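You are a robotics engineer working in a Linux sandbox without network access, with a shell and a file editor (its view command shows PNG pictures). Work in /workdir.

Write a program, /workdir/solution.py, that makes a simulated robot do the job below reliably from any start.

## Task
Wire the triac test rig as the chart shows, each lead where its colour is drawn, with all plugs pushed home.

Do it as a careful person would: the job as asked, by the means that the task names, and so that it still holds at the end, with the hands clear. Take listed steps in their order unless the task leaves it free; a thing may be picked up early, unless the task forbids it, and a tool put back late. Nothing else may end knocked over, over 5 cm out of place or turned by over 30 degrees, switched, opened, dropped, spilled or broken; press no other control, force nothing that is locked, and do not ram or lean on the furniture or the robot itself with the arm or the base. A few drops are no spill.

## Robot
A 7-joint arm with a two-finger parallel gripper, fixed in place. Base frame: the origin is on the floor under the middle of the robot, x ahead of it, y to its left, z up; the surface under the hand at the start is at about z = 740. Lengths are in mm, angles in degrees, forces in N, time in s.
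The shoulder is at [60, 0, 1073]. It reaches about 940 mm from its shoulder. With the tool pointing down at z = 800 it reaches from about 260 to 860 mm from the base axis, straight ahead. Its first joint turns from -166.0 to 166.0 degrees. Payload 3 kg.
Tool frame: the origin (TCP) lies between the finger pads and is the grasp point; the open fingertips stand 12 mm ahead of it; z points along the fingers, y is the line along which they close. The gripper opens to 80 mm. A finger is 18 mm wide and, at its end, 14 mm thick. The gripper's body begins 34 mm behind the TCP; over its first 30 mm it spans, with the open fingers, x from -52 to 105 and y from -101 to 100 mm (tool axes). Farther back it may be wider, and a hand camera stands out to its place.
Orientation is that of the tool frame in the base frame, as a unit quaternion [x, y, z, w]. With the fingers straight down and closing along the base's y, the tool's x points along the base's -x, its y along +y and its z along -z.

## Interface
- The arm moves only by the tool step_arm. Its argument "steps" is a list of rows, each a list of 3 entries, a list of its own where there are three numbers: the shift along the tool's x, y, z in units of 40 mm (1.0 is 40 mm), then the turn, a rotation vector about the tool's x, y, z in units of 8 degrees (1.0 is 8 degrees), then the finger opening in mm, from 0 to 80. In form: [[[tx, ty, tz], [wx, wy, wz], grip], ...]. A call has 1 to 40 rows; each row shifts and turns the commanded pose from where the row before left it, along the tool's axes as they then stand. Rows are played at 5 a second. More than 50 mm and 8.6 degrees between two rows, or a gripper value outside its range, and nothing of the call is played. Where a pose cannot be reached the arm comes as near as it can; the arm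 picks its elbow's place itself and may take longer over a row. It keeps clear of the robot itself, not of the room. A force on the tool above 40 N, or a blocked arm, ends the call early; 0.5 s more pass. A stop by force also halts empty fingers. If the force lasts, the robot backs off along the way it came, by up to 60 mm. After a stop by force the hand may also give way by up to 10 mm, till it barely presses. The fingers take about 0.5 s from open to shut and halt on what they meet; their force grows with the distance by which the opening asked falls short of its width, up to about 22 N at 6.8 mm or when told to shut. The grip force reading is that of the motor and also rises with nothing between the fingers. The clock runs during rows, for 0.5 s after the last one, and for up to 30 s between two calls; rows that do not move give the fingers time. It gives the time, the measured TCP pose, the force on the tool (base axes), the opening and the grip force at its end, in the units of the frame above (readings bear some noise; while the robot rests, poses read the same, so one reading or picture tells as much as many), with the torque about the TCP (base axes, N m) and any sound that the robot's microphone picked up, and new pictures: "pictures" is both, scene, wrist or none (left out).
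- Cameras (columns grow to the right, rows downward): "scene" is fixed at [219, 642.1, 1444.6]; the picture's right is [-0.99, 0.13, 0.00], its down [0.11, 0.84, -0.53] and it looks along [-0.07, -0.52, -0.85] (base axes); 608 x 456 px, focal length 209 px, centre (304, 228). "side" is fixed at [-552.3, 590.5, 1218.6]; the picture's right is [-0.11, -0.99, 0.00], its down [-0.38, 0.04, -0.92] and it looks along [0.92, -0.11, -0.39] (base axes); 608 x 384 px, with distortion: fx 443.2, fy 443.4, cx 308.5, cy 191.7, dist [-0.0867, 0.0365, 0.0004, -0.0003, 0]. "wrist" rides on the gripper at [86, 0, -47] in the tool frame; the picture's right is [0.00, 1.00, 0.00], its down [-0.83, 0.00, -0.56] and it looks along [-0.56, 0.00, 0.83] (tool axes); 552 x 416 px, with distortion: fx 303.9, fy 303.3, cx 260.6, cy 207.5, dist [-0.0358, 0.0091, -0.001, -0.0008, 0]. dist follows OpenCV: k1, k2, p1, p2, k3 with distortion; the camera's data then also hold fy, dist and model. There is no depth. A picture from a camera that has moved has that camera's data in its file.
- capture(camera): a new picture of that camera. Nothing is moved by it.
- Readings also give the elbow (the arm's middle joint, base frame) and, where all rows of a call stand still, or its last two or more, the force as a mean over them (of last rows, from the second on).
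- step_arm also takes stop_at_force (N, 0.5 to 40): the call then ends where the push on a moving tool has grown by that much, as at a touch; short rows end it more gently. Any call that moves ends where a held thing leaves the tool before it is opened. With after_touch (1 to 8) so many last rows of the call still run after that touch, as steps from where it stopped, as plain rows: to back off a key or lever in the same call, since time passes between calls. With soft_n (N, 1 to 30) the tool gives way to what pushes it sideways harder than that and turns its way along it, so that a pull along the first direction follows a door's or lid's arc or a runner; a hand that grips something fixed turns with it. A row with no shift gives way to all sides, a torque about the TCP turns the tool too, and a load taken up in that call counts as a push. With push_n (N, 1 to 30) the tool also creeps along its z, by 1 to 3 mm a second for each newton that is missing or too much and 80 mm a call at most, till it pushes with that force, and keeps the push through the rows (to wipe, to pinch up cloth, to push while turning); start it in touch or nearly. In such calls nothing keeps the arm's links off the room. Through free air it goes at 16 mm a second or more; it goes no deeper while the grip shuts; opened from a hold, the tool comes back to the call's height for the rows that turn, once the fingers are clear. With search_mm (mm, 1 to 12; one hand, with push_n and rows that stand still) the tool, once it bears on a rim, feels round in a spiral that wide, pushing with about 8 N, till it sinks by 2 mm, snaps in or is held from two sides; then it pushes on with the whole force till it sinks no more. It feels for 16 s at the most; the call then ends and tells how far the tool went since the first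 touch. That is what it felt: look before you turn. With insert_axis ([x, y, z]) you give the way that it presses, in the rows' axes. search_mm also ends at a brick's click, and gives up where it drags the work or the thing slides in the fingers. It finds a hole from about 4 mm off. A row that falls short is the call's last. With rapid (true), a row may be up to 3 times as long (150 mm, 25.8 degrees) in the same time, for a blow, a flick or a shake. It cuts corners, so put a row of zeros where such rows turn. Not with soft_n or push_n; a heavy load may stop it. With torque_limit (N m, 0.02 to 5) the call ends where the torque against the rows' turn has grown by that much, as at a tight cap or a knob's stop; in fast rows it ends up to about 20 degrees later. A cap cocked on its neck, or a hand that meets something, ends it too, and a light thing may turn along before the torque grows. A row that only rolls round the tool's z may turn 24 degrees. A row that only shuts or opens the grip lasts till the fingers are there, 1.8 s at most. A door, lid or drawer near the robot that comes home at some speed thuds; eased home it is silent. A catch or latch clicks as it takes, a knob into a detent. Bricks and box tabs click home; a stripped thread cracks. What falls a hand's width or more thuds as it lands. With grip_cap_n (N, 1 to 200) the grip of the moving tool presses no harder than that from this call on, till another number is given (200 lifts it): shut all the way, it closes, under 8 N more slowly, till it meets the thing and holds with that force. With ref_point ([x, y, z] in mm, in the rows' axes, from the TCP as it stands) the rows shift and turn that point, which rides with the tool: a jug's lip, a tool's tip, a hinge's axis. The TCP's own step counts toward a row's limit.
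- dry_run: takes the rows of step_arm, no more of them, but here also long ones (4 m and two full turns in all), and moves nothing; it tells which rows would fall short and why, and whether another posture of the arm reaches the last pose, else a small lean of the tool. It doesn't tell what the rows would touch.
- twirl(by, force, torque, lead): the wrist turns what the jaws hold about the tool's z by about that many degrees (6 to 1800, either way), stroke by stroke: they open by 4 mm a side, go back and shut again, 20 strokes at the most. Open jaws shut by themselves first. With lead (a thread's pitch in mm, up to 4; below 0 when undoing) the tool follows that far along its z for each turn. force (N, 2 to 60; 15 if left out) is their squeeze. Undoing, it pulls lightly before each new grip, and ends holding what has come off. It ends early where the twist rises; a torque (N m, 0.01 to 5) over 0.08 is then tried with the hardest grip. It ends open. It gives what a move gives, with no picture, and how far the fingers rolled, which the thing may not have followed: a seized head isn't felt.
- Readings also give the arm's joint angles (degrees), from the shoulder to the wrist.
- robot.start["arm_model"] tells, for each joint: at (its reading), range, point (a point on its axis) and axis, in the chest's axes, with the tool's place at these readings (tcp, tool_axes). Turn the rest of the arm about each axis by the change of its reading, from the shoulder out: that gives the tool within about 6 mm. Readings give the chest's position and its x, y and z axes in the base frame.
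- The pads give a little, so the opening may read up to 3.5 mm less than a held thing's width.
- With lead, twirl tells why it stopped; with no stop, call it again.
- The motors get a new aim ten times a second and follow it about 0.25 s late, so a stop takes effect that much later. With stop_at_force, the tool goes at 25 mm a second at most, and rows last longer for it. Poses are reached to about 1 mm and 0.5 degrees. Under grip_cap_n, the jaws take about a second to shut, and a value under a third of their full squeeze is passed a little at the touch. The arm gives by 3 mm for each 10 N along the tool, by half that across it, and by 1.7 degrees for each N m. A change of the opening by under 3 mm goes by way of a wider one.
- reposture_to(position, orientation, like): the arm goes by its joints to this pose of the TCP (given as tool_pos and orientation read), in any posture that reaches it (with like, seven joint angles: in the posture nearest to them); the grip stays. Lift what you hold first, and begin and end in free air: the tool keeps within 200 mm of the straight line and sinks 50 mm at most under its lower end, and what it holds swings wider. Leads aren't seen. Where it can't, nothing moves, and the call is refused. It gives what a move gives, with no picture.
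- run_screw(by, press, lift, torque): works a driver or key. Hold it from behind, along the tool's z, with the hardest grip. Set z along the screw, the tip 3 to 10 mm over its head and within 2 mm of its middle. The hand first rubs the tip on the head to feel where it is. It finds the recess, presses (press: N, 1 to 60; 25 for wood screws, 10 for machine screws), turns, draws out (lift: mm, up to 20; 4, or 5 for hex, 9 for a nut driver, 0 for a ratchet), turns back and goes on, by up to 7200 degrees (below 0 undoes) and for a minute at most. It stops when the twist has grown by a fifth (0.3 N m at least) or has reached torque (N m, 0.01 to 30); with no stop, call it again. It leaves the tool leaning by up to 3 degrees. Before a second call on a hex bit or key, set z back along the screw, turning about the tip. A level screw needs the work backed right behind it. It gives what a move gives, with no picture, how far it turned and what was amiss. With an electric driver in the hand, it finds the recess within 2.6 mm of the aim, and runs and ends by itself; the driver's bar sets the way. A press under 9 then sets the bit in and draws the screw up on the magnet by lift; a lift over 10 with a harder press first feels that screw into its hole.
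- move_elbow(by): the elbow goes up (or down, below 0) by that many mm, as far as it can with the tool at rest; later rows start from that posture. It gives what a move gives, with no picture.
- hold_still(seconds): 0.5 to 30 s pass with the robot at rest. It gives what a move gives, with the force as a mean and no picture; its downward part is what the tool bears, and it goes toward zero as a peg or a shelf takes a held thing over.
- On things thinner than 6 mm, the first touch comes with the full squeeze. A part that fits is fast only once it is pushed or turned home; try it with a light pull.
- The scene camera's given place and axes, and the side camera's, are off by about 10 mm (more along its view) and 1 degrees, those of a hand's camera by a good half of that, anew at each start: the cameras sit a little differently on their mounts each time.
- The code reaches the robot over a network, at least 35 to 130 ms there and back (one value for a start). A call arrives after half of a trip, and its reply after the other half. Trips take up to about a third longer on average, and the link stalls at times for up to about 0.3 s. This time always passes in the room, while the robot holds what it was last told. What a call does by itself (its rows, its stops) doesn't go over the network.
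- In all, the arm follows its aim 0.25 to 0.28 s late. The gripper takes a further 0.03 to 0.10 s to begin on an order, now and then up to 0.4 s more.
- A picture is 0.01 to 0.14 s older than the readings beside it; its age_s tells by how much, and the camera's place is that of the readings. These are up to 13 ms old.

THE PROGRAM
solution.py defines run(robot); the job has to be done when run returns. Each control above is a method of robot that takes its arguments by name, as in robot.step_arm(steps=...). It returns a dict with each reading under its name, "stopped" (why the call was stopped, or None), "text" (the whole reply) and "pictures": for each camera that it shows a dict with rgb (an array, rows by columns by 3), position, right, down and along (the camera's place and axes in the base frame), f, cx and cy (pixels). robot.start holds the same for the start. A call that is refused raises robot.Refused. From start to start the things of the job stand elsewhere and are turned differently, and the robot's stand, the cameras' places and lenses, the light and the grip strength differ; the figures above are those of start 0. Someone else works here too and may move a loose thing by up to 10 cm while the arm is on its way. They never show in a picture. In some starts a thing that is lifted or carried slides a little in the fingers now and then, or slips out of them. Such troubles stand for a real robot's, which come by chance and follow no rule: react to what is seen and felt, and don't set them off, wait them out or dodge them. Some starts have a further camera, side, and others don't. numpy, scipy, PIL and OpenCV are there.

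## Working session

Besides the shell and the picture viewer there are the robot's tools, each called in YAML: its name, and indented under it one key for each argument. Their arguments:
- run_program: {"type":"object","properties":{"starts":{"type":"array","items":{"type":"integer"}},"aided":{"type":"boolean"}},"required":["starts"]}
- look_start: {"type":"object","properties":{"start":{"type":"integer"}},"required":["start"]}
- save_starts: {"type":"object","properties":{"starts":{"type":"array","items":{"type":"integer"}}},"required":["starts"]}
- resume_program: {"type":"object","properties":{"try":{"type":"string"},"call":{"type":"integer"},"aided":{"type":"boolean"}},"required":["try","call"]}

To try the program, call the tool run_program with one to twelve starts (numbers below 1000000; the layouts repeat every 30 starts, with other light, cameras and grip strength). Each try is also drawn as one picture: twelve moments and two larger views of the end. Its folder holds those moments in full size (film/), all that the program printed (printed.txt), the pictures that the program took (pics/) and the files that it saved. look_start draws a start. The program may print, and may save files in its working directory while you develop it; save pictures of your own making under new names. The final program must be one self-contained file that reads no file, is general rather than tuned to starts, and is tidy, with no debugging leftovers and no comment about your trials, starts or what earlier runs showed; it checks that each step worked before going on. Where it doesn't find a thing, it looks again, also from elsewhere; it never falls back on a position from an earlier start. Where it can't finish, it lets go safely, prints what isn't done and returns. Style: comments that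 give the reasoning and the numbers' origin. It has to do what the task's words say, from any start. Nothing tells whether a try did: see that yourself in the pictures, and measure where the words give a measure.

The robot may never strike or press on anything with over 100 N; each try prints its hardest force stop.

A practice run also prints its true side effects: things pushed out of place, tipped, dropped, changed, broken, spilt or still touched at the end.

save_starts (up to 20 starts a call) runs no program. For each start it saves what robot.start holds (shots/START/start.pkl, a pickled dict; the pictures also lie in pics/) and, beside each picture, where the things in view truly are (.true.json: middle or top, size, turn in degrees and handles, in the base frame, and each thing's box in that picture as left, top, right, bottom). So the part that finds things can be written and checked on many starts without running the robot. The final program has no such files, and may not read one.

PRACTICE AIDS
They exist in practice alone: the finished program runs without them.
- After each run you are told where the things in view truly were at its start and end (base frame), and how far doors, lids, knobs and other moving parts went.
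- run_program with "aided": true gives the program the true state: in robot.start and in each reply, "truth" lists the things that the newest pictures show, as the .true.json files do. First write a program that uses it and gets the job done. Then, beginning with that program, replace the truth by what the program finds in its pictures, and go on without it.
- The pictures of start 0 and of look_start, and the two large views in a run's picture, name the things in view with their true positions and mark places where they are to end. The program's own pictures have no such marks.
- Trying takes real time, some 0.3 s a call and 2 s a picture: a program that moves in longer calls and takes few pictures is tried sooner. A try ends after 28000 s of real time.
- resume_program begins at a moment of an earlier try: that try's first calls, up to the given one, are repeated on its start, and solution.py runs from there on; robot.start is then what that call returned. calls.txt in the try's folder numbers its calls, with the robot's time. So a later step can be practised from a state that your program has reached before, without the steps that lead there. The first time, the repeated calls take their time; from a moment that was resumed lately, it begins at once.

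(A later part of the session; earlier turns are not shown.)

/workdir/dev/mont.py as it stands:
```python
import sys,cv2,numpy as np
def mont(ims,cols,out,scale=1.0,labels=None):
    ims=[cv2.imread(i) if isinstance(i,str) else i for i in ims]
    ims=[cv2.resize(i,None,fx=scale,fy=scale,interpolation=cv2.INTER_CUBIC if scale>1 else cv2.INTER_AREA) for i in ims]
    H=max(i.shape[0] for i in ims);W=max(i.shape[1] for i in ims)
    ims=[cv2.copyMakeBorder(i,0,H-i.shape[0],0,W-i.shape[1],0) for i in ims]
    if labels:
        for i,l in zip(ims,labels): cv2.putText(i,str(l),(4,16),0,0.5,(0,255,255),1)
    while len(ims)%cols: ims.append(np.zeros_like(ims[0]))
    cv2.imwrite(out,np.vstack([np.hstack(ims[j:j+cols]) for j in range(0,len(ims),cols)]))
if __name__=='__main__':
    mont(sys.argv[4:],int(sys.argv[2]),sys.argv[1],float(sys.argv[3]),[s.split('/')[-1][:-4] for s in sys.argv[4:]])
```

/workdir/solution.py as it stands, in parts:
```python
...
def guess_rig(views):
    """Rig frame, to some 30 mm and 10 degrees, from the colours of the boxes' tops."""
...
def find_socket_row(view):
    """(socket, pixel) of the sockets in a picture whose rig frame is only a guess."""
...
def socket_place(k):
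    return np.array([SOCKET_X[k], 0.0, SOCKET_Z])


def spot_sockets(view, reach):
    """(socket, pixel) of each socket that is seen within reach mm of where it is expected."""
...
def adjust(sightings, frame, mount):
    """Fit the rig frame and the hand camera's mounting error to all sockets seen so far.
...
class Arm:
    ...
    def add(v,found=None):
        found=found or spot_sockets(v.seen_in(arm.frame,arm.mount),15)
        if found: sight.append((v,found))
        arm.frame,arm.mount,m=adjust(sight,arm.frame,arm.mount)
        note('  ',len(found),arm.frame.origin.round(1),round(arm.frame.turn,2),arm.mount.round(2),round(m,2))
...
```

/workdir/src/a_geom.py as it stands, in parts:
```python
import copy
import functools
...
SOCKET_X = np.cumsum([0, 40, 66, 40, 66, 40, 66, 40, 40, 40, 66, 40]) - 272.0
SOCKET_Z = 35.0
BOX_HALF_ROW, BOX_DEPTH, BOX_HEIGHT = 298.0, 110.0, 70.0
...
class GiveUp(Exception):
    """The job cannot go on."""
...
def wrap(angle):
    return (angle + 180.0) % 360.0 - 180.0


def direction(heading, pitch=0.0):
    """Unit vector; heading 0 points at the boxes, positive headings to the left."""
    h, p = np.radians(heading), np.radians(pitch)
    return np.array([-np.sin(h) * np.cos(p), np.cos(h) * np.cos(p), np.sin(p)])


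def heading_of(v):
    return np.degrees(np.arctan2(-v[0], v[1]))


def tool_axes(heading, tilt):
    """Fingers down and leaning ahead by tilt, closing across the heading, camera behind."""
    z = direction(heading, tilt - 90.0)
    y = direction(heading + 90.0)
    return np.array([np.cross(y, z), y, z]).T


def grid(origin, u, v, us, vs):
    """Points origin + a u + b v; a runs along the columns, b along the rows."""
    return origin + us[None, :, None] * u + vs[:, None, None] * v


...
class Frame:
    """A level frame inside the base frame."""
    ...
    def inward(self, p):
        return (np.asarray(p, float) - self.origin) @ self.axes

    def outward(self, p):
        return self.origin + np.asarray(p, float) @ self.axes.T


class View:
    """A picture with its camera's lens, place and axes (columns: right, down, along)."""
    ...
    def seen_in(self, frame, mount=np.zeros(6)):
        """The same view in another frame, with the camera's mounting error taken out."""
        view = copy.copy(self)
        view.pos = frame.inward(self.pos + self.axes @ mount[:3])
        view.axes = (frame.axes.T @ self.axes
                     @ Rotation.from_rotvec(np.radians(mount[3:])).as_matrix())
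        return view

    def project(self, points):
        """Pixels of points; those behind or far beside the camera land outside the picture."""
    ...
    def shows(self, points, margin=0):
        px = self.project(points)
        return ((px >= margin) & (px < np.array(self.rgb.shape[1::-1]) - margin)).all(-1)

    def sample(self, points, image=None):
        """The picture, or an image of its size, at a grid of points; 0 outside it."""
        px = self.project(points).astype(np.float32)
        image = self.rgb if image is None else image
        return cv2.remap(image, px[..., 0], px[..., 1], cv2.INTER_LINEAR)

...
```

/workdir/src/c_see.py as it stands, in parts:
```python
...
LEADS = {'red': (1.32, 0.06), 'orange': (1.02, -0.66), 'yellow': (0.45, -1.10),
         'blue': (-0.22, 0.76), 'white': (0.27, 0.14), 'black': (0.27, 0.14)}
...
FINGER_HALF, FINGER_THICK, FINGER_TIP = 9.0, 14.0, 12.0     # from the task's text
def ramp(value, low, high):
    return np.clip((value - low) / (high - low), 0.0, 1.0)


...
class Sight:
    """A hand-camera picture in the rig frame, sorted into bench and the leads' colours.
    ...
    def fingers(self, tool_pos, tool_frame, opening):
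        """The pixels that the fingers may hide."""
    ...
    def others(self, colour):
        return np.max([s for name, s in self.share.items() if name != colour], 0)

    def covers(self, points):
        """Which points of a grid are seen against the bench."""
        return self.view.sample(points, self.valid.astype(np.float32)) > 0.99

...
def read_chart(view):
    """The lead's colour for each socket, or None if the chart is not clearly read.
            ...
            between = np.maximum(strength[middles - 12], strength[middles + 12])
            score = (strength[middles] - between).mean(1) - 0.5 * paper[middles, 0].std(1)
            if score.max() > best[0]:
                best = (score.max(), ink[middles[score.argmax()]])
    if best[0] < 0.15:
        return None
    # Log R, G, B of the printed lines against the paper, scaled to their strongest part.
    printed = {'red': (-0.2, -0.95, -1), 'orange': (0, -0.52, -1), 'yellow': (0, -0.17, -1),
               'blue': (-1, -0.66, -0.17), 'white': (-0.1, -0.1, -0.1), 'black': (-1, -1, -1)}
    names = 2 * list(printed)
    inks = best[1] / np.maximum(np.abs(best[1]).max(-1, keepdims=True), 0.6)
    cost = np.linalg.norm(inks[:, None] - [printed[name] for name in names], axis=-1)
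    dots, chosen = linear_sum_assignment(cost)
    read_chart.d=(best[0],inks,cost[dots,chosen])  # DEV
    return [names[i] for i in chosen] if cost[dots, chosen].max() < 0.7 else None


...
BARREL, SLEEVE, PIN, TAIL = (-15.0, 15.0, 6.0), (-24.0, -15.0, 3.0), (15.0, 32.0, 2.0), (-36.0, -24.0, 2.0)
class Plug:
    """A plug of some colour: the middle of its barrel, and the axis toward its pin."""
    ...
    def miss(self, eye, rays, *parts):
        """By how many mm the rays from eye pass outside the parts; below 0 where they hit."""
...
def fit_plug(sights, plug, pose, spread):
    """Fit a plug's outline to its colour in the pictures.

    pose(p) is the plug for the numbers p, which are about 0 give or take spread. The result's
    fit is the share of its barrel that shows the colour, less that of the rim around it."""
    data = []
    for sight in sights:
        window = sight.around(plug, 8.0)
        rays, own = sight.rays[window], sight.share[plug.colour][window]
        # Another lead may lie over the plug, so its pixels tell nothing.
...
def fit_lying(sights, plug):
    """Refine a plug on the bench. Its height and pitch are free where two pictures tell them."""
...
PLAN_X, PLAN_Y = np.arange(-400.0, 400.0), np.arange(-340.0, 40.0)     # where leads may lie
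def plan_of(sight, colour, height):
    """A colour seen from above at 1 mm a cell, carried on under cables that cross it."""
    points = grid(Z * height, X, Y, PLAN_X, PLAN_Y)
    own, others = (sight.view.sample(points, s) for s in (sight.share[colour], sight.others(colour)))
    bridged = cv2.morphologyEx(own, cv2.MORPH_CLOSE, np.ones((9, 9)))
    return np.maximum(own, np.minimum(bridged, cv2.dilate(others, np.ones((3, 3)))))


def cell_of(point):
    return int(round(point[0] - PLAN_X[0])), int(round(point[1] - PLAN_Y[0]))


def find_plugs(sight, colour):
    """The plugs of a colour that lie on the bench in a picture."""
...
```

```bash
cd /workdir && sed -i "s/'white': (-0.1, -0.1, -0.1)/'white': (0.05, 0.05, 0.05)/" src/c_see.py && cat >> src/c_see.py <<'E'


def fit_seated(sight, socket, colour):
    """The plug of that colour that sticks in a socket, or None."""
    def pose(p):
        return Plug(colour, start.centre + [p[0], p[1], 0.0], Y)

    # Only the barrel's rear end and the sleeve are seen against the bench. Behind that end
    # the colour shows on the axis, but not beside it.
    ys, own = np.arange(-62.0, -17.0), sight.share[colour]
    across = sight.view.sample(grid(socket_place(socket) * [1, 0, 1], X, Y, np.arange(-4.0, 5.0), ys), own)
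    thick = np.nonzero(across.mean(1) > 0.75)[0]
    if len(thick) < 3:
        return None
    start = Plug(colour, socket_place(socket) + (ys[thick[0]] - BARREL[0] + 3) * Y, Y)
    plug = fit_plug([sight], start, pose, np.array([1.0, 5.0]))
    return plug if plug.fit > 0.5 else None


def trace_cable(sights, plug):
    """Points, 4 mm apart, along the plug's cable for as far as it lies on the bench in view."""
    points = grid(Z * 3.0, X, Y, PLAN_X, PLAN_Y)
    seen = np.array([sight.covers(points) for sight in sights])
    plans = np.array([plan_of(sight, plug.colour, 3.0) for sight in sights])
    plan = cv2.GaussianBlur((plans * seen).sum(0) / np.maximum(seen.sum(0), 1), (0, 0), 1.2)
    plan = plan.astype(np.float32)
    trace, heading = [plug.point(SLEEVE[0])], plug.heading + 180.0
    turns, reaches = np.arange(-20.0, 21.0, 2.0), np.array([3.0, 6.0, 9.0, 12.0])
    for _ in range(32):
        ways = np.array([direction(heading + turn) for turn in turns])
        probes = (trace[-1] + ways[:, None] * reaches[:, None])[..., :2] - [PLAN_X[0], PLAN_Y[0]]
        probes = probes.astype(np.float32)
        score = cv2.remap(plan, probes[..., 0], probes[..., 1], cv2.INTER_LINEAR).mean(1)
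        best = np.argmax(score - 0.003 * np.abs(turns))
        if score[best] < 0.3:
            break
        heading += turns[best]
        trace.append((trace[-1] + 4.0 * ways[best]) * [1, 1, 0] + 3.0 * Z)
    return np.array(trace)
E
cat > src/d_plan.py <<'E'


# ---------------------------------------------------------------------------- planning grasps

SHOULDER = np.array([60.0, 0.0, 1073.0])
SEATED_Y = -14.0                 # the middle of a barrel that is pushed home
# Lower edges of the hand in the tool frame: body, the box on its front, the camera behind it.
HAND = np.array([(x, y, z) for y in np.linspace(-104, 104, 9)
                 for x, z in ((-22, -34), (22, -34), (-28, -55), (28, -55))]
                + [(x, y, -46) for x, y in itertools.product((-53, 70, 106), (-20, 20))], float)


def in_reach(frame, pos, axes):
    """Whether the arm gets there with its elbow still bent and its last joint in range.

    From the arm model: the wrist is 207 mm behind the TCP and 88 mm off its axis, upper arm and
    forearm stretch to 719 mm, and the last joint turns from -209 to 119 degrees."""
    place, (x, _, z) = frame.outward(pos), (frame.axes @ axes).T
    to_wrist = place - 207.0 * z - SHOULDER
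    along = to_wrist @ z
    stretch = np.hypot(along, np.linalg.norm(to_wrist - along * z) - 88.0)
    roll = wrap(heading_of(place - SHOULDER) - heading_of(-x) + 45.0) - 45.0
    return 330.0 < stretch < 703.0 and -195.0 < roll < 105.0


def finger_points(opening):
    """Corners of the fingers in the tool frame; they grow 12 mm thicker toward the hand."""
    return np.array([(x, side * (opening / 2 + y), z) for side in (-1, 1)
                     for x in (-FINGER_HALF, FINGER_HALF)
                     for z, thick in ((FINGER_TIP, FINGER_THICK), (-10, 18.0), (-25, 26.0))
                     for y in (0, thick / 2, thick)])


def hand_clear(pos, axes, opening, taken):
    """Whether the hand keeps off bench, boxes, charts and the plugs in the taken sockets."""
    x, y, z = (pos + np.r_[HAND, finger_points(opening)] @ axes.T).T
    boxes = (y > -3) & (z < BOX_HEIGHT + 4) & (np.abs(x) < BOX_HALF_ROW + 4)
    lamp = (y > 30) & (z < 140)
    chart = (y > -14) & (x > 315) & (z < 300)        # the other rig's, right of the boxes
    plugs = (y > -42) & (z < SOCKET_Z + 9) & (
        np.abs(x[:, None] - SOCKET_X[sorted(taken)]) < 9).any(1)
    return not (boxes | lamp | chart | plugs).any() and z[:len(HAND)].min() > 15


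def tip_depth(tilt):
    """How far the fingertips' lower edge is under the TCP."""
    return FINGER_TIP * np.cos(np.radians(tilt)) + FINGER_HALF * abs(np.sin(np.radians(tilt)))


class Clutter:
    """What lies around a plug and its cable, from pictures taken from different sides.

    A point in the air is free if any picture sees the bench, or this plug, behind it."""

    def __init__(self, sights, plug, trace):
        self.sights, self.in_air, self.on_bench = sights, [], []
        for sight in sights:
            eye, pixel = sight.view.pos, np.linalg.norm(plug.centre - sight.view.pos) / sight.view.focal[0]
            pin = plug.miss(eye, sight.rays, PIN) < 2.0
            own = (plug.miss(eye, sight.rays, BARREL, SLEEVE) < 2.0).astype(np.uint8)
            for a, b in zip(trace, trace[1:]):
                ends = np.round(sight.view.project(np.array([a, b]))).astype(int).tolist()
                cv2.line(own, *ends, 1, int(9.0 / pixel))
            hued = np.max([s for name, s in sight.share.items()
                           if name not in (plug.colour, 'white', 'black')], 0)
            foreign = np.where(pin, hued, np.where(own, sight.others(plug.colour), sight.thing))
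            # What is under 2 mm wide is the blurred edge of something, not a cable.
            size = int(2.0 / pixel) | 1
            foreign = cv2.morphologyEx((foreign > 0.5).astype(np.uint8), cv2.MORPH_OPEN,
                                       np.ones((size, size)))
            free = sight.valid & (foreign == 0)
            self.in_air.append(free.astype(np.float32))
            self.on_bench.append(foreign.astype(np.float32))

    def count(self, centre, heading, tilt, half_width):
        """Square mm of things in the fingers' way: (lying flat, standing higher)."""
        ahead, left = direction(heading), direction(heading + 90.0)
        along, aside = np.arange(-10.5, 11.0, 1.5), np.arange(-half_width, half_width + 0.1, 1.5)
        lean = np.tan(np.radians(tilt))
        heights = np.array([2.0, 9.0, 13.0, 18.0, 24.0, 30.0, 36.0, 44.0])
        points = np.concatenate([grid(centre * [1, 1, 0] + Z * z - ahead * lean * (z - 6.0),
                                      left, ahead, aside, along) for z in heights])
        n = len(along)
        free = np.max([s.view.sample(points[n:], image)
                       for s, image in zip(self.sights, self.in_air)], 0)
        higher = (free < 0.5).reshape(len(heights) - 1, n, -1).any(0)
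        # A flat cable shows at the same place in every picture in which the plug does not hide it.
        shown = np.array([s.view.sample(points[:n], image) > 0.5
                          for s, image in zip(self.sights, self.on_bench)])
        flat = shown.sum(0) >= min(2, len(shown))
        return 2.25 * flat.sum(), 2.25 * higher.sum()


class Grasp:
    """A way to take hold of a lead: point is what comes between the fingers."""

    def __init__(self, point, heading, tilt, opening, width, cost):
        self.point, self.heading, self.tilt = point, heading, tilt
        self.opening, self.width, self.cost = opening, width, cost
        self.lift = 0.8                     # of the fingertips over the bench
        self.axes = tool_axes(heading, tilt)

    def tcp(self, lift=None):
        """The TCP's place: on the tool's axis through point, with the fingertips at lift."""
        height = tip_depth(self.tilt) + (self.lift if lift is None else lift)
        return self.point + self.axes[:, 2] * (height - self.point[2]) / self.axes[2, 2]


TILTS = (10.0, 14.0, 18.0, 22.0)     # upright, the hand would hit the boxes; more lowers the camera
OVER_CABLE = 4.8                     # fingertips that high pass over a 4 mm cable


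def best_grasp(options, clutter, frame, taken, also=lambda tilt: True):
    """The cheapest of the options (cost, point, heading, opening, width) that has room."""
    best = None
    for cost, point, heading, opening, width in sorted(options, key=lambda option: option[0]):
        if best and cost >= best.cost:
            break
        for tilt in filter(also, TILTS):
            grasp = Grasp(point, heading, tilt, opening, width, cost + 0.1 * (tilt - TILTS[0]))
            if (in_reach(frame, grasp.tcp(), grasp.axes)
                    and hand_clear(grasp.tcp(), grasp.axes, opening, taken)):
                flat, higher = clutter.count(point, heading, tilt, opening / 2 + FINGER_THICK + 1)
                if flat > 5:
                    # The fingers still get under a barrel's middle if they stay over the cable.
                    grasp.lift = OVER_CABLE + point[2] - BARREL[2]
                    grasp.cost += 3.0
                grasp.info = (flat, higher)  # DEV
                fits = higher <= 5 and (flat <= 5 or width > 10)
                if fits and (best is None or grasp.cost < best.cost):
                    best = grasp
                break
    return best


def barrel_options(plug, alongs):
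    """Holds on the barrel. The closing fingers square up a plug that lies askew between them."""
    for along, skew, gap in itertools.product(alongs, (0, -12, 12, -24, 24, -36, 36), (6.0, 3.0)):
        slant = np.radians(abs(skew))
        opening = 2 * (BARREL[2] / np.cos(slant) + FINGER_HALF * np.tan(slant) + gap)
        cost = 0.25 * abs(along + 4) + abs(skew) / 8 + (6.0 - gap) / 3
        yield cost, plug.point(along), plug.heading + skew, opening, 2 * BARREL[2]


def plugging_grasp(plug, socket, clutter, frame, taken):
    """A hold in which the plug can go into its socket, or None.

    Ahead of the barrel's middle the fingers would meet the box before the plug is home."""
    def reaches_socket(tilt):
        return in_reach(frame, socket_place(socket) + [0, SEATED_Y, 8.0], tool_axes(0, tilt))
    return best_grasp(barrel_options(plug, (-1, -4, -7, -10, -13)), clutter, frame, taken,
                      reaches_socket)


def moving_grasp(plug, trace, clutter, frame, taken):
    """Any hold on the plug or its cable by which it can be moved to a better place, or None."""
    options = list(barrel_options(plug, (11, 6, 1, -4, -9, -14)))
    spots = [(4.0, plug.point(26), plug.heading)]
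    spots += [(4.0 + 0.3 * i, b, heading_of(a - c))
              for i, (a, b, c) in enumerate(zip(trace, trace[1:], trace[2:]))]
    for (cost, point, heading), skew, gap in itertools.product(spots, (0, -20, 20), (5.0, 3.0)):
        opening = 2 * (PIN[2] + gap + FINGER_HALF * np.tan(np.radians(abs(skew))))
        options.append((cost + abs(skew) / 10 + (5.0 - gap) / 2, point, heading + skew, opening,
                        2 * PIN[2]))
    options += [(cost + 1, point, heading + 180, *rest) for cost, point, heading, *rest in options]
    return best_grasp(options, clutter, frame, taken)
E
cat > src/e_arm.py <<'E'


# ------------------------------------------------------------------------------------ the arm

CAMERA_AT = np.array([86.0, 0.0, -47.0])        # tool frame, from the task's text
CAMERA_ALONG = np.array([-0.56, 0.0, 0.83])
STILL = [[0.0, 0.0, 0.0], [0.0, 0.0, 0.0]]


class Arm:
    """Moves the tool and takes hand-camera pictures, all in the rig frame."""

    def __init__(self, robot):
        self.robot, self.reply = robot, robot.start
        self.frame, self.mount = Frame(), np.zeros(6)
        self.grip = 40.0
        self.snapped = False

    @property
    def pos(self):
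        return self.frame.inward(self.reply['tool_pos'])

    @property
    def axes(self):
        return self.frame.axes.T @ Rotation.from_quat(self.reply['orientation']).as_matrix()

    @property
    def opening(self):
        return self.reply['opening']

    @property
    def force(self):
        return np.array(self.reply.get('mean force', self.reply['ft_force'])) @ self.frame.axes

    def rows(self, poses, step):
        """Rows that go straight from the measured pose through poses, step mm at a time."""
        rows, pos, axes = [], self.pos, self.axes
        for goal, goal_axes in poses:
            turn = Rotation.from_matrix(axes.T @ goal_axes).as_rotvec()
            n = 1 + int(max(np.linalg.norm(goal - pos) / step, np.degrees(np.linalg.norm(turn)) / 7))
            for _ in range(n):
                rows.append([(axes.T @ (goal - pos) / n / 40).tolist(),
                             (np.degrees(turn) / n / 8).tolist(), self.grip])
                axes = axes @ Rotation.from_rotvec(turn / n).as_matrix()
            pos = goal
        return rows

    def play(self, rows, **options):
        """Play rows; False if the robot stopped them early."""
        for first in range(0, len(rows), 40):
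            self.reply = self.robot.step_arm(steps=rows[first:first + 40], **options)
            self.snapped |= 'snap' in self.reply['text']
            note_reply(self, options)  # DEV
            if self.reply['stopped']:
                return False
        return True

    def move(self, *poses, step=40.0, **options):
        return self.play(self.rows(poses, step), **options)

    def shift(self, by, step=40.0, **options):
        return self.move((self.pos + by, self.axes), step=step, **options)

    def settle(self, pos, axes, within):
        """A long move ends up to 4 mm off, a short one much nearer: so correct it."""
        for _ in range(4):
            turn = np.degrees(Rotation.from_matrix(self.axes.T @ axes).magnitude())
            if np.linalg.norm(self.pos - pos) < within and turn < 1.0:
                return True
            if not self.move((pos, axes), step=15.0):
                return False
        return np.linalg.norm(self.pos - pos) < 2 * within

    def set_grip(self, opening):
        self.grip = float(opening)
        self.play([STILL + [self.grip]] * 2)

    def raw_view(self):
        return View(self.robot.capture(camera='wrist')['pictures']['wrist'])

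    def sight(self):
        return Sight(self.raw_view().seen_in(self.frame, self.mount), self.pos, self.axes, self.opening)


def looking_at(point, heading, tilt, distance):
    """Tool pose that has point in the middle of the hand camera's picture."""
    axes = tool_axes(heading, tilt)
    return np.array(point, float) - axes @ (CAMERA_AT + distance * CAMERA_ALONG), axes
E
cat > src/f_job.py <<'E'


# ------------------------------------------------------------------------------------ the job

OVER_BOXES = 105.0      # TCP height at which the fingertips clear the boxes and all cables
CARRY_Z = 75.0          # high enough to pass over seated plugs


class Job:
    def __init__(self, robot):
        self.arm = Arm(robot)
        self.wiring = []            # the colour for each socket
        self.taken = set()          # sockets whose plug is home
        self.overview = []          # the newest pictures of the whole bench
        self.setbacks = collections.Counter()

    # ---- getting about

    def rise(self):
        """The poses that take the hand up, out from between cables, along its fingers."""
        pos, axes = self.arm.pos, self.arm.axes
        if pos[2] > OVER_BOXES - 10:
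            return []
        return [(pos + axes[:, 2] * (OVER_BOXES - pos[2]) / axes[2, 2], axes)]

    def travel(self, *poses):
        for _ in range(2):
            if self.arm.move(*self.rise(), *poses):
                return
        raise GiveUp('the arm is blocked')

    def look_from(self, poses):
        """A picture from the first of the poses that the arm can take, or None."""
        for pos, axes in poses:
            if in_reach(self.arm.frame, pos, axes) and hand_clear(pos, axes, 80.0, self.taken):
                self.travel((pos, axes))
                return self.arm.sight()
        return None

    # ---- rig and chart

    def find_rig(self):
        """Find the rig, then calibrate the hand camera on its sockets."""
        arm = self.arm
        arm.grip = 80.0
        views = [View(picture) for picture in arm.robot.start['pictures'].values()]
        for x, y, z in ((0, -170, 220), (0, -220, 260), (90, -190, 240), (-90, -190, 240)):
            arm.frame = guess_rig(views)
            self.travel((np.array([x, y, z], float), tool_axes(0, 15)))
            views.append(arm.raw_view())
            found = find_socket_row(views[-1].seen_in(arm.frame))
            if found:
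                break
        else:
            raise GiveUp('the rig was not found')
        sightings = [(views[-1], found)]
        arm.frame, arm.mount, misfit = adjust(sightings, arm.frame, arm.mount)
        # Different headings, tilts and distances tell the camera's error from the rig's place.
        poses = [(np.array([60.0, -110.0, 310.0]), tool_axes(0, 28))]
        poses += [looking_at([x, 0, SOCKET_Z], *pose) for x, *pose in (
            (-170, 35, 15, 210), (-150, 0, 15, 170), (0, -35, 10, 190), (60, 35, 0, 170),
            (190, 0, 15, 150), (190, -35, 10, 200))]
        poses += [looking_at([150, -120, 0], 0, -15, 300)]
        views = []
        for pose in poses:
            self.travel(pose)
            views.append(arm.raw_view())
            found = spot_sockets(views[-1].seen_in(arm.frame, arm.mount), 15)
            if found:
                sightings.append((views[-1], found))
                arm.frame, arm.mount, misfit = adjust(sightings, arm.frame, arm.mount)
        note('rig', arm.frame.origin, arm.frame.turn, arm.mount, misfit, len(sightings))  # DEV
        if misfit > 0.6 or len(sightings) < 5:
            raise GiveUp('the sockets could not be measured')
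        return views[0]

    def read_wiring(self, view):
        arm = self.arm
        for x, y in ((-60, -110), (0, -70), (120, -130), (0, -150), (0, 0)):
            self.wiring = read_chart(view.seen_in(arm.frame, arm.mount))
            note('chart', self.wiring)  # DEV
            if self.wiring:
                return
            self.travel((np.array([x, y, 320.0]), tool_axes(0, 28)))
            view = arm.raw_view()
        raise GiveUp('the chart could not be read')

    # ---- finding plugs

    def open_sockets(self, colour):
        return [k for k, c in enumerate(self.wiring) if c == colour and k not in self.taken]

    def survey(self, spots):
        """The loose plugs in pictures of the bench around the spots (x, y, distance)."""
        self.arm.grip = 0.0
        sights = [self.look_from(looking_at([x, y, 0], 0, tilt, distance) for tilt in range(-18, 20, 6))
                  for x, y, distance in spots]
        self.overview = [sight for sight in sights if sight]
        found = [plug for sight in self.overview for colour in LEADS if self.open_sockets(colour)
                 for plug in find_plugs(sight, colour)]
        plugs = []
        for plug in sorted(found, key=lambda plug: -plug.fit):
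            same = [other for other in plugs if other.colour == plug.colour]
            if (len(same) < len(self.open_sockets(plug.colour))
                    and all(np.linalg.norm(other.centre - plug.centre) > 11 for other in same)):
                plugs.append(plug)
        note_survey(self, plugs)  # DEV
        return plugs

    def inspect(self, plug):
        """Look at a plug from ahead, left and right: (plug, cable, clutter), None if it is gone."""
        self.arm.grip = 0.0
        sights = []
        for aside, tilts, back in ((0, (-15, -8, 0, 8, 16), -10), (65, (8, 16, 24), 10), (-65, (8, 16, 24), 10)):
            heading = np.clip(plug.heading, -30, 30)
            point = plug.centre + aside * direction(heading + 90) - back * direction(heading)
            sight = self.look_from(looking_at(point, turn * heading, tilt, distance)
                                   for distance in (175, 200) for turn in (1, 0) for tilt in tilts)
            if sight is None:
                continue
            if not sights:
                near = [p for p in find_plugs(sight, plug.colour)
                        if np.linalg.norm(p.centre - plug.centre) < 25]
                if not near:
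                    note_sights('gone', [sight], plug)  # DEV
                    return None
                plug = min(near, key=lambda p: np.linalg.norm(p.centre - plug.centre))
            sights.append(sight)
        if len(sights) < 2:
            return None
        plug = fit_lying(sights, plug)
        note('  plug', plug.colour, plug.centre, plug.heading, plug.pitch, plug.fit, len(sights))  # DEV
        if plug.fit < 0.55:
            note_sights('badfit', sights, plug)  # DEV
            return None
        trace = trace_cable(sights, plug)
        return plug, trace, Clutter(sights, plug, trace)

    def ranked(self, plugs):
        """(plug, socket) for the loose plugs, the best to do next first."""
        choices = []
        for plug in plugs:
            sockets = self.open_sockets(plug.colour)
            mate = next((p for p in plugs if p.colour == plug.colour and p is not plug), None)
            cost = 2.0 * self.setbacks[plug.colour]
            if len(sockets) == 1:
                socket = sockets[0]
                cost -= 4.0
            elif mate is None:
                socket = min(sockets, key=lambda k: abs(SOCKET_X[k] - plug.centre[0]))
                cost += 3.0
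            else:
                # Left plug to left socket leaves no twist. The lead's other plug stays put
                # if this socket is near it.
                socket = sockets[int(plug.centre[0] > mate.centre[0])]
                cost += np.linalg.norm(socket_place(socket) - mate.centre) / 150
            # A lead hangs in the air for some 130 mm in front of its sockets, over what lies there.
            for other in plugs:
                for k in sockets:
                    if other is not plug and other.centre[1] > -150:
                        near = ramp(abs(other.centre[0] - SOCKET_X[k]), 45.0, 25.0)
                        cost += near * (2.0 if k == socket else 0.0 if other is mate else 1.5)
            choices.append((cost, plug, socket))
        return [choice[1:] for choice in sorted(choices, key=lambda choice: choice[0])]

    # ---- handling

    def pick(self, grasp):
        """Take hold of a lead; False, with the hand open again, if that failed."""
        arm = self.arm
        arm.grip = grasp.opening
        self.travel((grasp.tcp(OVER_BOXES - 15), grasp.axes))
        down = (arm.move((grasp.tcp(45.0), grasp.axes), step=25.0)
                and arm.settle(grasp.tcp(22.0), grasp.axes, 1.0))
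        if down:
            arm.move((grasp.tcp(grasp.lift), grasp.axes), step=4.0, stop_at_force=4.0)
            down = arm.pos[2] < grasp.tcp()[2] + 5.0 if arm.reply['stopped'] else True
        if down:
            if arm.reply['stopped']:
                arm.shift(0.8 * Z)
            else:
                arm.settle(grasp.tcp(), grasp.axes, 0.5)
            arm.set_grip(0.0)
            note('  picked', arm.pos - grasp.tcp(), arm.opening, arm.force)  # DEV
            if self.holds(grasp):
                return True
        note('  PICK FAILED')  # DEV
        arm.set_grip(grasp.opening)
        return False

    def holds(self, grasp):
        """The pads give by 0.4 to 1.5 mm; a cable caught beside a barrel adds 3 mm or more."""
        return grasp.width - 2.8 < self.arm.opening < grasp.width + 1.2

    def plug_in(self, plug, socket, grasp):
        """Carry the held plug to its socket and push it home."""
        arm = self.arm
        # The fingers have centred the plug and squared it up; its height and pitch are as it lay.
        along = (grasp.point - plug.centre) @ plug.axis
        pitch = plug.pitch if abs(plug.pitch) > 3 else 0.0
        lying = grasp.point - along * direction(grasp.heading, pitch)
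        held = arm.axes.T @ (lying - arm.pos) * [1, 0, 1]
        axes = tool_axes(0, grasp.tilt - pitch)

        def at(y):
            """The TCP's place with the barrel's middle at y on the socket's axis."""
            return socket_place(socket) + y * Y - axes @ held

        ready = at(-PIN[1] - 8.0)
        over = ready * [1, 1, 0] + [0, -15.0, CARRY_Z]
        lifted = arm.pos * [1, 1, 0] + [0, -8.0, CARRY_Z]
        if not (arm.move((lifted, arm.axes), (over, axes), (ready, axes), step=25.0)
                and self.holds(grasp) and arm.settle(ready, axes, 0.5)):
            note('  CARRY FAILED')  # DEV
            return False
        note_hand(self, 'ready')  # DEV
        arm.snapped = False
        arm.move((at(-PIN[1] + 8.0), axes), step=2.5, stop_at_force=6.0)
        if arm.reply['stopped'] and arm.pos[1] < at(-PIN[1] + 5.0)[1]:
            note('  RIM', arm.pos - at(-PIN[1]))  # DEV
            arm.play([STILL + [0.0]] * 2, push_n=10.0, search_mm=6.0, insert_axis=(arm.axes.T @ Y).tolist())
        arm.shift((at(SEATED_Y + 10.0)[1] - arm.pos[1]) * Y, step=2.0, stop_at_force=15.0)
        note('  pushed', arm.pos - at(SEATED_Y), arm.snapped, arm.force)  # DEV
        if not arm.snapped:
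            note_hand(self, 'nosnap')  # DEV
            arm.move((ready, axes), step=5.0)
            return False
        arm.shift(-2.0 * Y)
        arm.set_grip(22.0)
        self.taken.add(socket)
        return True

    def free_place(self, plug, near, span):
        """The barest place of the bench for a plug, about span from near."""
        points = grid(Z * 3.0, X, Y, PLAN_X, PLAN_Y)
        things = np.max([sight.view.sample(points, sight.thing) for sight in self.overview], 0)
        cv2.line(things, cell_of(plug.point(-50)), cell_of(plug.point(30)), 0, 16)
        crowd = cv2.GaussianBlur(things, (0, 0), 14.0, sigmaY=18.0)
        x, y = points[..., 0], points[..., 1]
        cost = 30 * crowd + np.abs(np.hypot(x - near[0], y - near[1]) - span) / 50 + np.abs(y + 150) / 60
        cost[(np.abs(x) > 285) | (y > -85) | (y < -235)] = np.inf
        return points[np.unravel_index(cost.argmin(), cost.shape)]

    def put_down(self, grasp, point, heading, height):
        """Lay what is held on the bench, with the held part at point."""
        arm = self.arm
        goal = Grasp(point * [1, 1, 0] + grasp.point * Z, heading, grasp.tilt, grasp.opening, grasp.width, 0)
        up = max(height, arm.pos[2] - tip_depth(grasp.tilt))
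        arm.move((arm.pos * [1, 1, 0] + goal.tcp(up) * Z, arm.axes), (goal.tcp(up), goal.axes),
                 (goal.tcp(min(up, 14.0)), goal.axes), step=20.0)
        arm.move((goal.tcp(grasp.lift + 1.0), goal.axes), step=4.0, stop_at_force=4.0)
        arm.set_grip(grasp.width + 8.0)

    def relocate(self, plug, grasp):
        """Move a plug that cannot be taken where it lies to a barer place."""
        place = self.free_place(plug, plug.centre, 60.0)
        turn = -np.clip(plug.heading, -60, 60)
        offset = Frame(turn=turn).outward(grasp.point - plug.centre)
        note('  relocate to', place, turn)  # DEV
        if self.pick(grasp):
            self.put_down(grasp, place + offset, grasp.heading + turn, 16.0)

    def next_plug(self, plugs):
        """Plug in one of the loose plugs, or else make room to do so."""
        stuck = []
        for plug, socket in self.ranked(plugs)[:3]:
            note('try', plug.colour, plug.centre, plug.heading, '->', socket)  # DEV
            seen = self.inspect(plug)
            if seen is None:
                self.setbacks[plug.colour] += 1
                return
            plug, trace, clutter = seen
            grasp = plugging_grasp(plug, socket, clutter, self.arm.frame, self.taken)
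            note_grasp(clutter, plug, trace, grasp)  # DEV
            if grasp is None:
                grasp = moving_grasp(plug, trace, clutter, self.arm.frame, self.taken)
                note_grasp(clutter, plug, trace, grasp)  # DEV
                if grasp:
                    return self.relocate(plug, grasp)
                continue
            if not self.pick(grasp):
                self.setbacks[plug.colour] += 1
            elif not self.plug_in(plug, socket, grasp):
                self.setbacks[plug.colour] += 1
                if self.arm.opening > 2.0:
                    self.put_down(grasp, self.free_place(plug, self.arm.pos, 80.0), 0.0, 55.0)
            return
        self.idle += 1

    def wire(self):
        self.read_wiring(self.find_rig())
        self.idle = 0
        for _ in range(24):
            if len(self.taken) == len(SOCKET_X) or self.idle > 1:
                break
            sides = (-150, 150) if self.arm.pos[0] < 0 else (150, -150)
            self.next_plug(self.survey([(x, -125, 330) for x in sides]))
        self.survey([(x, -125, 330) for x in (-150, 150)])


def run(robot):
    job = Job(robot)
    try:
        job.wire()
    except GiveUp as reason:
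        print('Stopped:', reason)
    print('taken', sorted(job.taken))
E
sed -i 's/^import copy/import collections\nimport copy/' src/a_geom.py
cat > dev/hooks.py <<'E'


import pickle, time
np.set_printoptions(suppress=True, linewidth=200, precision=1)
_n = [0]
def note(*a):
    print(*[round(float(x), 2) if isinstance(x, (float, np.floating)) else x for x in a], file=open('note.txt', 'a'))
_KEYS = ('time','tool_pos','orientation','ft_force','mean force','ft_torque','opening','grip_force','joint angles','elbow','chest position','chest axes')
def note_reply(arm, options):
    r = arm.reply
    extra = [l for l in r['text'].split('\n') if l.split(':')[0] not in _KEYS and not l.startswith('joints allow')]
    line = f"      t={r['time']} {arm.pos} F{arm.force} op {r['opening']} {list(options)} {r['stopped']} {extra}"
    print(line, file=open('moves.txt', 'a'))
    if (r['stopped'] and not options) or any('snap' not in e and 'force' not in e for e in extra): note(line[:330])
def _name(tag):
    _n[0] += 1
    note('    [pic %02d %s]' % (_n[0], tag))
    return 'd%02d_%s' % (_n[0], tag)
def _outline(im, s, p, col):
    m = p.miss(s.view.pos, s.rays, BARREL, SLEEVE, PIN)
    cs, _ = cv2.findContours((m < 0).astype(np.uint8), cv2.RETR_LIST, cv2.CHAIN_APPROX_NONE); cv2.drawContours(im, cs, -1, col, 1)
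def _bgr(s): return np.clip(s.view.rgb[..., ::-1] * 1.3, 0, 255).astype(np.uint8).copy()
def _dump(name, sights, **kw):
    pickle.dump(dict(sights=[(s.view.__dict__, s.args) for s in sights], **kw), open(name + '.pkl', 'wb'))
def note_survey(job, plugs):
    note('survey t=%.0f' % job.arm.reply['time'], ' '.join('%s(%.0f,%.0f,%.0f)' % (p.colour[:3], *p.centre[:2], p.heading) for p in sorted(plugs, key=lambda p: p.centre[0])), 'taken', len(job.taken))
    xs, ys = np.arange(-370., 420), np.arange(30., -330, -1)
    g = grid(Z * 5, X, Y, xs, ys); im = np.zeros(g.shape, np.uint8); best = np.full(g.shape[:2], 1e9)
    for s in job.overview:
        d = np.where(s.view.shows(g), np.abs(g[..., 0] - s.view.pos[0]), 1e9)
        im[d < best] = s.view.sample(g, _bgr(s))[d < best]; best = np.minimum(best, d)
    for p in plugs:
        a, b = [(int(q[0] - xs[0]), int(ys[0] - q[1])) for q in (p.point(-15), p.point(32))]
        cv2.line(im, a, b, (255, 0, 255), 1); cv2.circle(im, b, 2, (255, 0, 255), -1)
    name = _name('survey'); cv2.imwrite(name + '.jpg', im); _dump(name, job.overview, taken=job.taken)
def note_sights(tag, sights, plug):
    ims = [_bgr(s) for s in sights]
    for im, s in zip(ims, sights): _outline(im, s, plug, (255, 0, 255))
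    name = _name(tag); cv2.imwrite(name + '.jpg', np.hstack(ims)); _dump(name, sights, plug=plug.__dict__)
def note_grasp(clutter, plug, trace, g):
    note('  grasp', g and ('along %.0f skew %.0f tilt %.0f open %.0f w %.0f lift %.1f cost %.1f' % ((g.point - plug.centre) @ plug.axis, wrap(g.heading - plug.heading), g.tilt, g.opening, g.width, g.lift, g.cost), g.info))
    ims = []
    for s, f in zip(clutter.sights, clutter.on_bench):
        im = _bgr(s); _outline(im, s, plug, (255, 0, 255))
        cs, _ = cv2.findContours(f.astype(np.uint8), cv2.RETR_LIST, cv2.CHAIN_APPROX_NONE); cv2.drawContours(im, cs, -1, (0, 255, 0), 1)
        for q in s.view.project(trace): cv2.circle(im, (int(q[0]), int(q[1])), 1, (255, 255, 0), -1)
        if g:
            for side in (-1, 1):
                c = np.array([(x, side * (g.opening / 2 + y), 12) for x, y in ((-9, 0), (9, 0), (9, 14), (-9, 14))])
                cv2.polylines(im, [np.int32(s.view.project(g.tcp() + c @ g.axes.T))], True, (0, 255, 255), 1)
        c = np.clip(s.view.project(plug.centre), 0, 999)
        ims.append(cv2.getRectSubPix(im, (280, 300), (float(c[0]), float(c[1] - 20)))[::-1, ::-1])
    name = _name('grasp'); cv2.imwrite(name + '.jpg', np.hstack(ims)); _dump(name, clutter.sights, plug=plug.__dict__)
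def note_hand(job, tag):
    s = job.arm.sight(); name = _name(tag)
    cv2.imwrite(name + '.jpg', np.clip(s.view.rgb[::-1, ::-1, ::-1] * 1.8, 0, 255).astype(np.uint8)); _dump(name, [s])
_init = Sight.__init__
def _keep(self, view, *a):
    self.args = a; _init(self, view, *a)
Sight.__init__ = _keep
E
cat > dev/build.py <<'E'
import sys,glob,re
src=''.join(open(f).read() for f in sorted(glob.glob('/workdir/src/[a-z]_*.py')))
if 'final' in sys.argv: src=''.join(l for l in src.splitlines(True) if not l.rstrip().endswith('# DEV'))
else: src+=open('/workdir/dev/hooks.py').read()
for a in sys.argv[1:]:
    if a.endswith('.py'): src+='\n'+open(a).read()
compile(src,'s','exec'); open('/workdir/solution.py','w').write(src); print(len(src.splitlines()),'lines')
E
python dev/build.py
```

```text
1175 lines
```

run_program:
  starts: [0]

```text
start 0: the program ran to its end; ended at 313 s after 200 calls; force stops 3, the hardest at 47 N; side effects: white lead is still touched; picture: runs/009_start0/film.png
truly, at the start (base frame, mm): red lead middle [111.0, 553.0, 744.0]; red plug middle [153.0, 654.0, 746.0], turned -33.0 degrees; red plug middle [190.0, 623.0, 746.0], turned -34.0 degrees; yellow lead middle [230.0, 419.0, 743.0]; yellow plug middle [300.0, 500.0, 746.0], turned -54.0 degrees; yellow plug middle [329.0, 461.0, 746.0], turned -54.0 degrees; blue lead middle [21.0, 655.0, 743.0]; blue plug middle [69.0, 751.0, 746.0], turned -40.0 degrees; blue plug middle [106.0, 721.0, 746.0], turned -40.0 degrees; black lead middle [340.0, 357.0, 744.0]; black plug middle [390.0, 451.0, 746.0], turned -41.0 degrees; black plug middle [427.0, 419.0, 746.0], turned -41.0 degrees; white lead middle [134.0, 528.0, 743.0]; white plug middle [231.0, 582.0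, 746.0], turned -68.0 degrees; white plug middle [238.0, 531.0, 746.0], turned -72.0 degrees; orange lead middle [294.0, 276.0, 743.0]
truly, at the end (base frame, mm): red lead middle [187.0, 647.0, 819.0]; red plug middle [165.0, 753.0, 775.0], turned -42.0 degrees; red plug middle [211.0, 705.0, 776.0], turned -41.0 degrees; yellow lead middle [230.0, 418.0, 743.0]; yellow plug middle [299.0, 501.0, 746.0], turned -49.0 degrees; yellow plug middle [329.0, 461.0, 746.0], turned -54.0 degrees; blue lead middle [21.0, 655.0, 743.0]; blue plug middle [69.0, 751.0, 746.0], turned -40.0 degrees; blue plug middle [106.0, 721.0, 746.0], turned -40.0 degrees; black lead middle [262.0, 486.0, 766.0]; black plug middle [148.0, 471.0, 749.0], turned -90.0 degrees; black plug middle [389.0, 529.0, 774.0], turned -45.0 degrees; white lead middle [257.0, 552.0, 850.0]; white plug middle [413.0, 505.0, 777.0], turned -61.0 degrees; white plug middle [129.0, 546.0, 902.0], turned 163.0 degrees; orange lead middle [294.0, 276.0, 743.0]
Stopped: the arm is blocked
taken [1, 2, 7, 8]
```

```bash
cd /workdir/runs/009_start0; cut -c1-230 note.txt; python ../../dev/mont.py ../../v/m.png 3 0.75 d*survey.jpg
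```

```text
rig [336.  596.3 739.5] -44.99 [-3.   1.4  1.4 -0.  -1.3  0.2] 0.11 9
chart ['yellow', 'red', 'red', 'black', 'yellow', 'blue', 'blue', 'black', 'white', 'orange', 'orange', 'white']
survey t=39 blu(-298,-84,5) blu(-250,-80,5) red(-169,-94,12) red(-122,-89,11) whi(-67,-88,-22) whi(-24,-120,-28) yel(43,-99,-9) yel(90,-106,-9) bla(142,-69,4) ora(148,-165,16) bla(190,-66,3) ora(196,-154,13) taken 0
    [pic 01 survey]
try red [-168.5  -94.     6. ] 12.11 -> 1
  plug red [-168.4  -93.3    6.4] 12.05 0.15 0.92 3
  grasp ('along -4 skew 0 tilt 10 open 24 w 12 lift 0.8 cost 0.0', (np.float64(0.0), np.float64(0.0)))
    [pic 02 grasp]
  picked [-0.7 -0.   0.2] 11.4 [ 0.1 -0.   0.1]
    [pic 03 ready]
  pushed [-0.9  0.1 -1.2] True [-0.5 -0.9 -2.5]
      t=73.5 [-234.6  -25.3   95.8] F[-1.3  1.3  4.5] op 0.0 [] stopped in row 3: the held thing left the tool; the commanded pose is now the measured one ['stopped in row 3: the held thing left the tool; the commanded pose is now
survey t=79 blu(-298,-84,5) blu(-250,-80,5) red(-116,-78,-2) whi(-64,-91,-38) whi(-25,-121,-38) yel(42,-99,-8) yel(90,-106,-9) bla(142,-70,4) ora(148,-166,16) bla(190,-67,3) ora(196,-154,13) taken 1
    [pic 04 survey]
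try red [-115.5  -77.8    6. ] -2.19 -> 2
  plug red [-115.2  -77.9    6.8] -2.1 -0.48 0.92 3
  grasp ('along -4 skew 0 tilt 10 open 24 w 12 lift 0.8 cost 0.0', (np.float64(0.0), np.float64(0.0)))
    [pic 05 grasp]
  picked [-0.1  0.4  0.1] 11.6 [ 0.5 -0.2  2.6]
    [pic 06 ready]
  pushed [-1.  -0.2 -0.8] True [-0.3 -1.6 -0.5]
      t=113.3 [-168.2  -26.4   95.7] F[-0.4  1.   4.5] op 0.1 [] stopped in row 3: the held thing left the tool; the commanded pose is now the measured one ['stopped in row 3: the held thing left the tool; the commanded pose is no
survey t=118 blu(-298,-84,5) blu(-250,-79,5) whi(-65,-88,-55) whi(-26,-122,-51) yel(42,-99,-8) yel(90,-106,-9) bla(142,-70,3) ora(148,-166,15) bla(190,-66,3) ora(196,-154,13) taken 2
    [pic 07 survey]
try black [189.9 -66.3   6. ] 3.49 -> 7
  plug black [190.3 -66.1   6.7] 3.65 -2.28 0.8 3
  grasp ('along -4 skew 0 tilt 10 open 24 w 12 lift 0.8 cost 0.0', (np.float64(0.0), np.float64(0.0)))
    [pic 08 grasp]
  picked [-0.1  0.5  0.1] 11.3 [0.  0.1 0.1]
    [pic 09 ready]
  pushed [-1.   0.9 -0. ] True [-0.6  1.3  1.3]
survey t=153 blu(-298,-84,5) blu(-250,-80,5) whi(-65,-88,-55) whi(-26,-123,-51) yel(43,-99,-9) yel(89,-106,-9) bla(130,-68,-28) ora(149,-166,14) ora(195,-154,15) taken 3
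    [pic 10 survey]
try black [130.4 -67.6   6. ] -28.41 -> 3
  plug black [131.7 -66.1   7.2] -28.67 -2.94 0.76 3
  grasp ('along -4 skew 0 tilt 10 open 24 w 12 lift 0.8 cost 0.0', (np.float64(0.0), np.float64(0.0)))
    [pic 11 grasp]
  picked [ 0.9  0.5 -0.1] 11.5 [-1.  -1.5  3.3]
  CARRY FAILED
survey t=191 blu(-298,-84,5) blu(-250,-80,5) whi(-64,-87,-57) bla(-61,-80,107) whi(-23,-123,-52) yel(42,-99,-10) yel(90,-105,-10) ora(149,-166,14) ora(195,-154,15) taken 3
    [pic 12 survey]
try black [-61.3 -80.2   6. ] 107.29 -> 3
    [pic 13 gone]
survey t=202 blu(-298,-84,5) blu(-250,-80,5) whi(-61,-86,-58) whi(-26,-123,-51) yel(43,-99,-10) yel(90,-106,-11) ora(149,-166,15) bla(183,-124,-158) taken 3
    [pic 14 survey]
try black [ 182.9 -124.2    6. ] -158.08 -> 3
    [pic 15 gone]
survey t=213 blu(-298,-84,5) blu(-250,-79,5) whi(-61,-86,-58) whi(-26,-122,-51) yel(42,-99,-10) yel(89,-106,-9) ora(149,-166,14) ora(195,-155,15) bla(198,-140,27) taken 3
    [pic 16 survey]
try black [ 197.9 -139.8    6. ] 26.72 -> 3
    [pic 17 gone]
survey t=225 blu(-298,-84,5) blu(-250,-80,5) whi(-65,-87,-57) whi(-26,-122,-51) yel(43,-99,-11) yel(90,-106,-10) ora(149,-166,14) ora(195,-154,14) taken 3
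    [pic 18 survey]
try orange [ 148.7 -165.8    6. ] 14.33 -> 9
survey t=236 blu(-298,-84,5) blu(-250,-80,5) whi(-64,-87,-57) whi(-23,-122,-52) yel(42,-99,-10) yel(91,-106,-10) ora(149,-166,14) bla(165,-71,-141) ora(195,-154,14) taken 3
    [pic 19 survey]
try white [-64.  -86.9   6. ] -57.37 -> 8
  plug white [-61.8 -87.4   7.9] -57.48 -0.19 0.89 3
  grasp ('along -4 skew 24 tilt 10 open 33 w 12 lift 0.8 cost 3.0', (np.float64(0.0), np.float64(0.0)))
    [pic 20 grasp]
  picked [-0.2  0.1  0.3] 11.0 [ 0.2 -0.2  0.3]
    [pic 21 ready]
  pushed [-0.5 -5.   0.3] True [-0.7 -3.   1.4]
survey t=273 blu(-298,-84,5) blu(-250,-80,5) bla(-71,-187,121) whi(-20,-126,-59) yel(43,-98,-10) yel(90,-106,-9) ora(149,-166,15) ora(195,-154,14) taken 4
    [pic 22 survey]
try white [ -19.5 -125.5    6. ] -59.07 -> 11
  plug white [ -17.1 -125.5    8.4] -59.5 -0.1 0.9 3
  grasp None
    [pic 23 grasp]
  grasp ('along -43 skew 154 tilt 10 open 14 w 4 lift 0.8 cost 6.2', (np.float64(0.0), np.float64(0.0)))
    [pic 24 grasp]
  relocate to [ -10. -185.    3.] 59.5
  picked [0.2 0.3 1.1] 2.6 [-0.1  0.   0.1]
      t=302.2 [ -26.6 -194.2   37.1] F[-4.9 10.4 -0.3] op 2.5 [] stopped in row 11: the force on the tool passed its limit at 47 N (the readings are from after the stop); the commanded pose is now the measured one ['stops so far: 
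      t=303.4 [ -26.7 -191.6   37.7] F[-3.5  9.1  0.8] op 2.5 ['stop_at_force'] stopped in row 3: the force on the tool changed by as much as was asked; the commanded pose now lies on the row's line, as far along as the tool got [
      t=305.4 [ -27.  -189.1   39.2] F[-1.4  3.3 -0.1] op 12.3 [] None ['stops so far: 1, the hardest at 47 N']
      t=311.2 [-108.  -146.9  191.9] F[  6.7   9.5 -12.9] op 1.3 [] stopped in row 22: the force on the tool passed its limit at 45 N (the readings are from after the stop); the commanded pose is now the measured one ['stops so fa
      t=313.1 [-115.2 -140.   202.2] F[  7.6   9.8 -16. ] op 1.1 [] stopped in row 4: the force on the tool passed its limit at 46 N (the readings are from after the stop); the commanded pose is now the measured one ['stops so far
```

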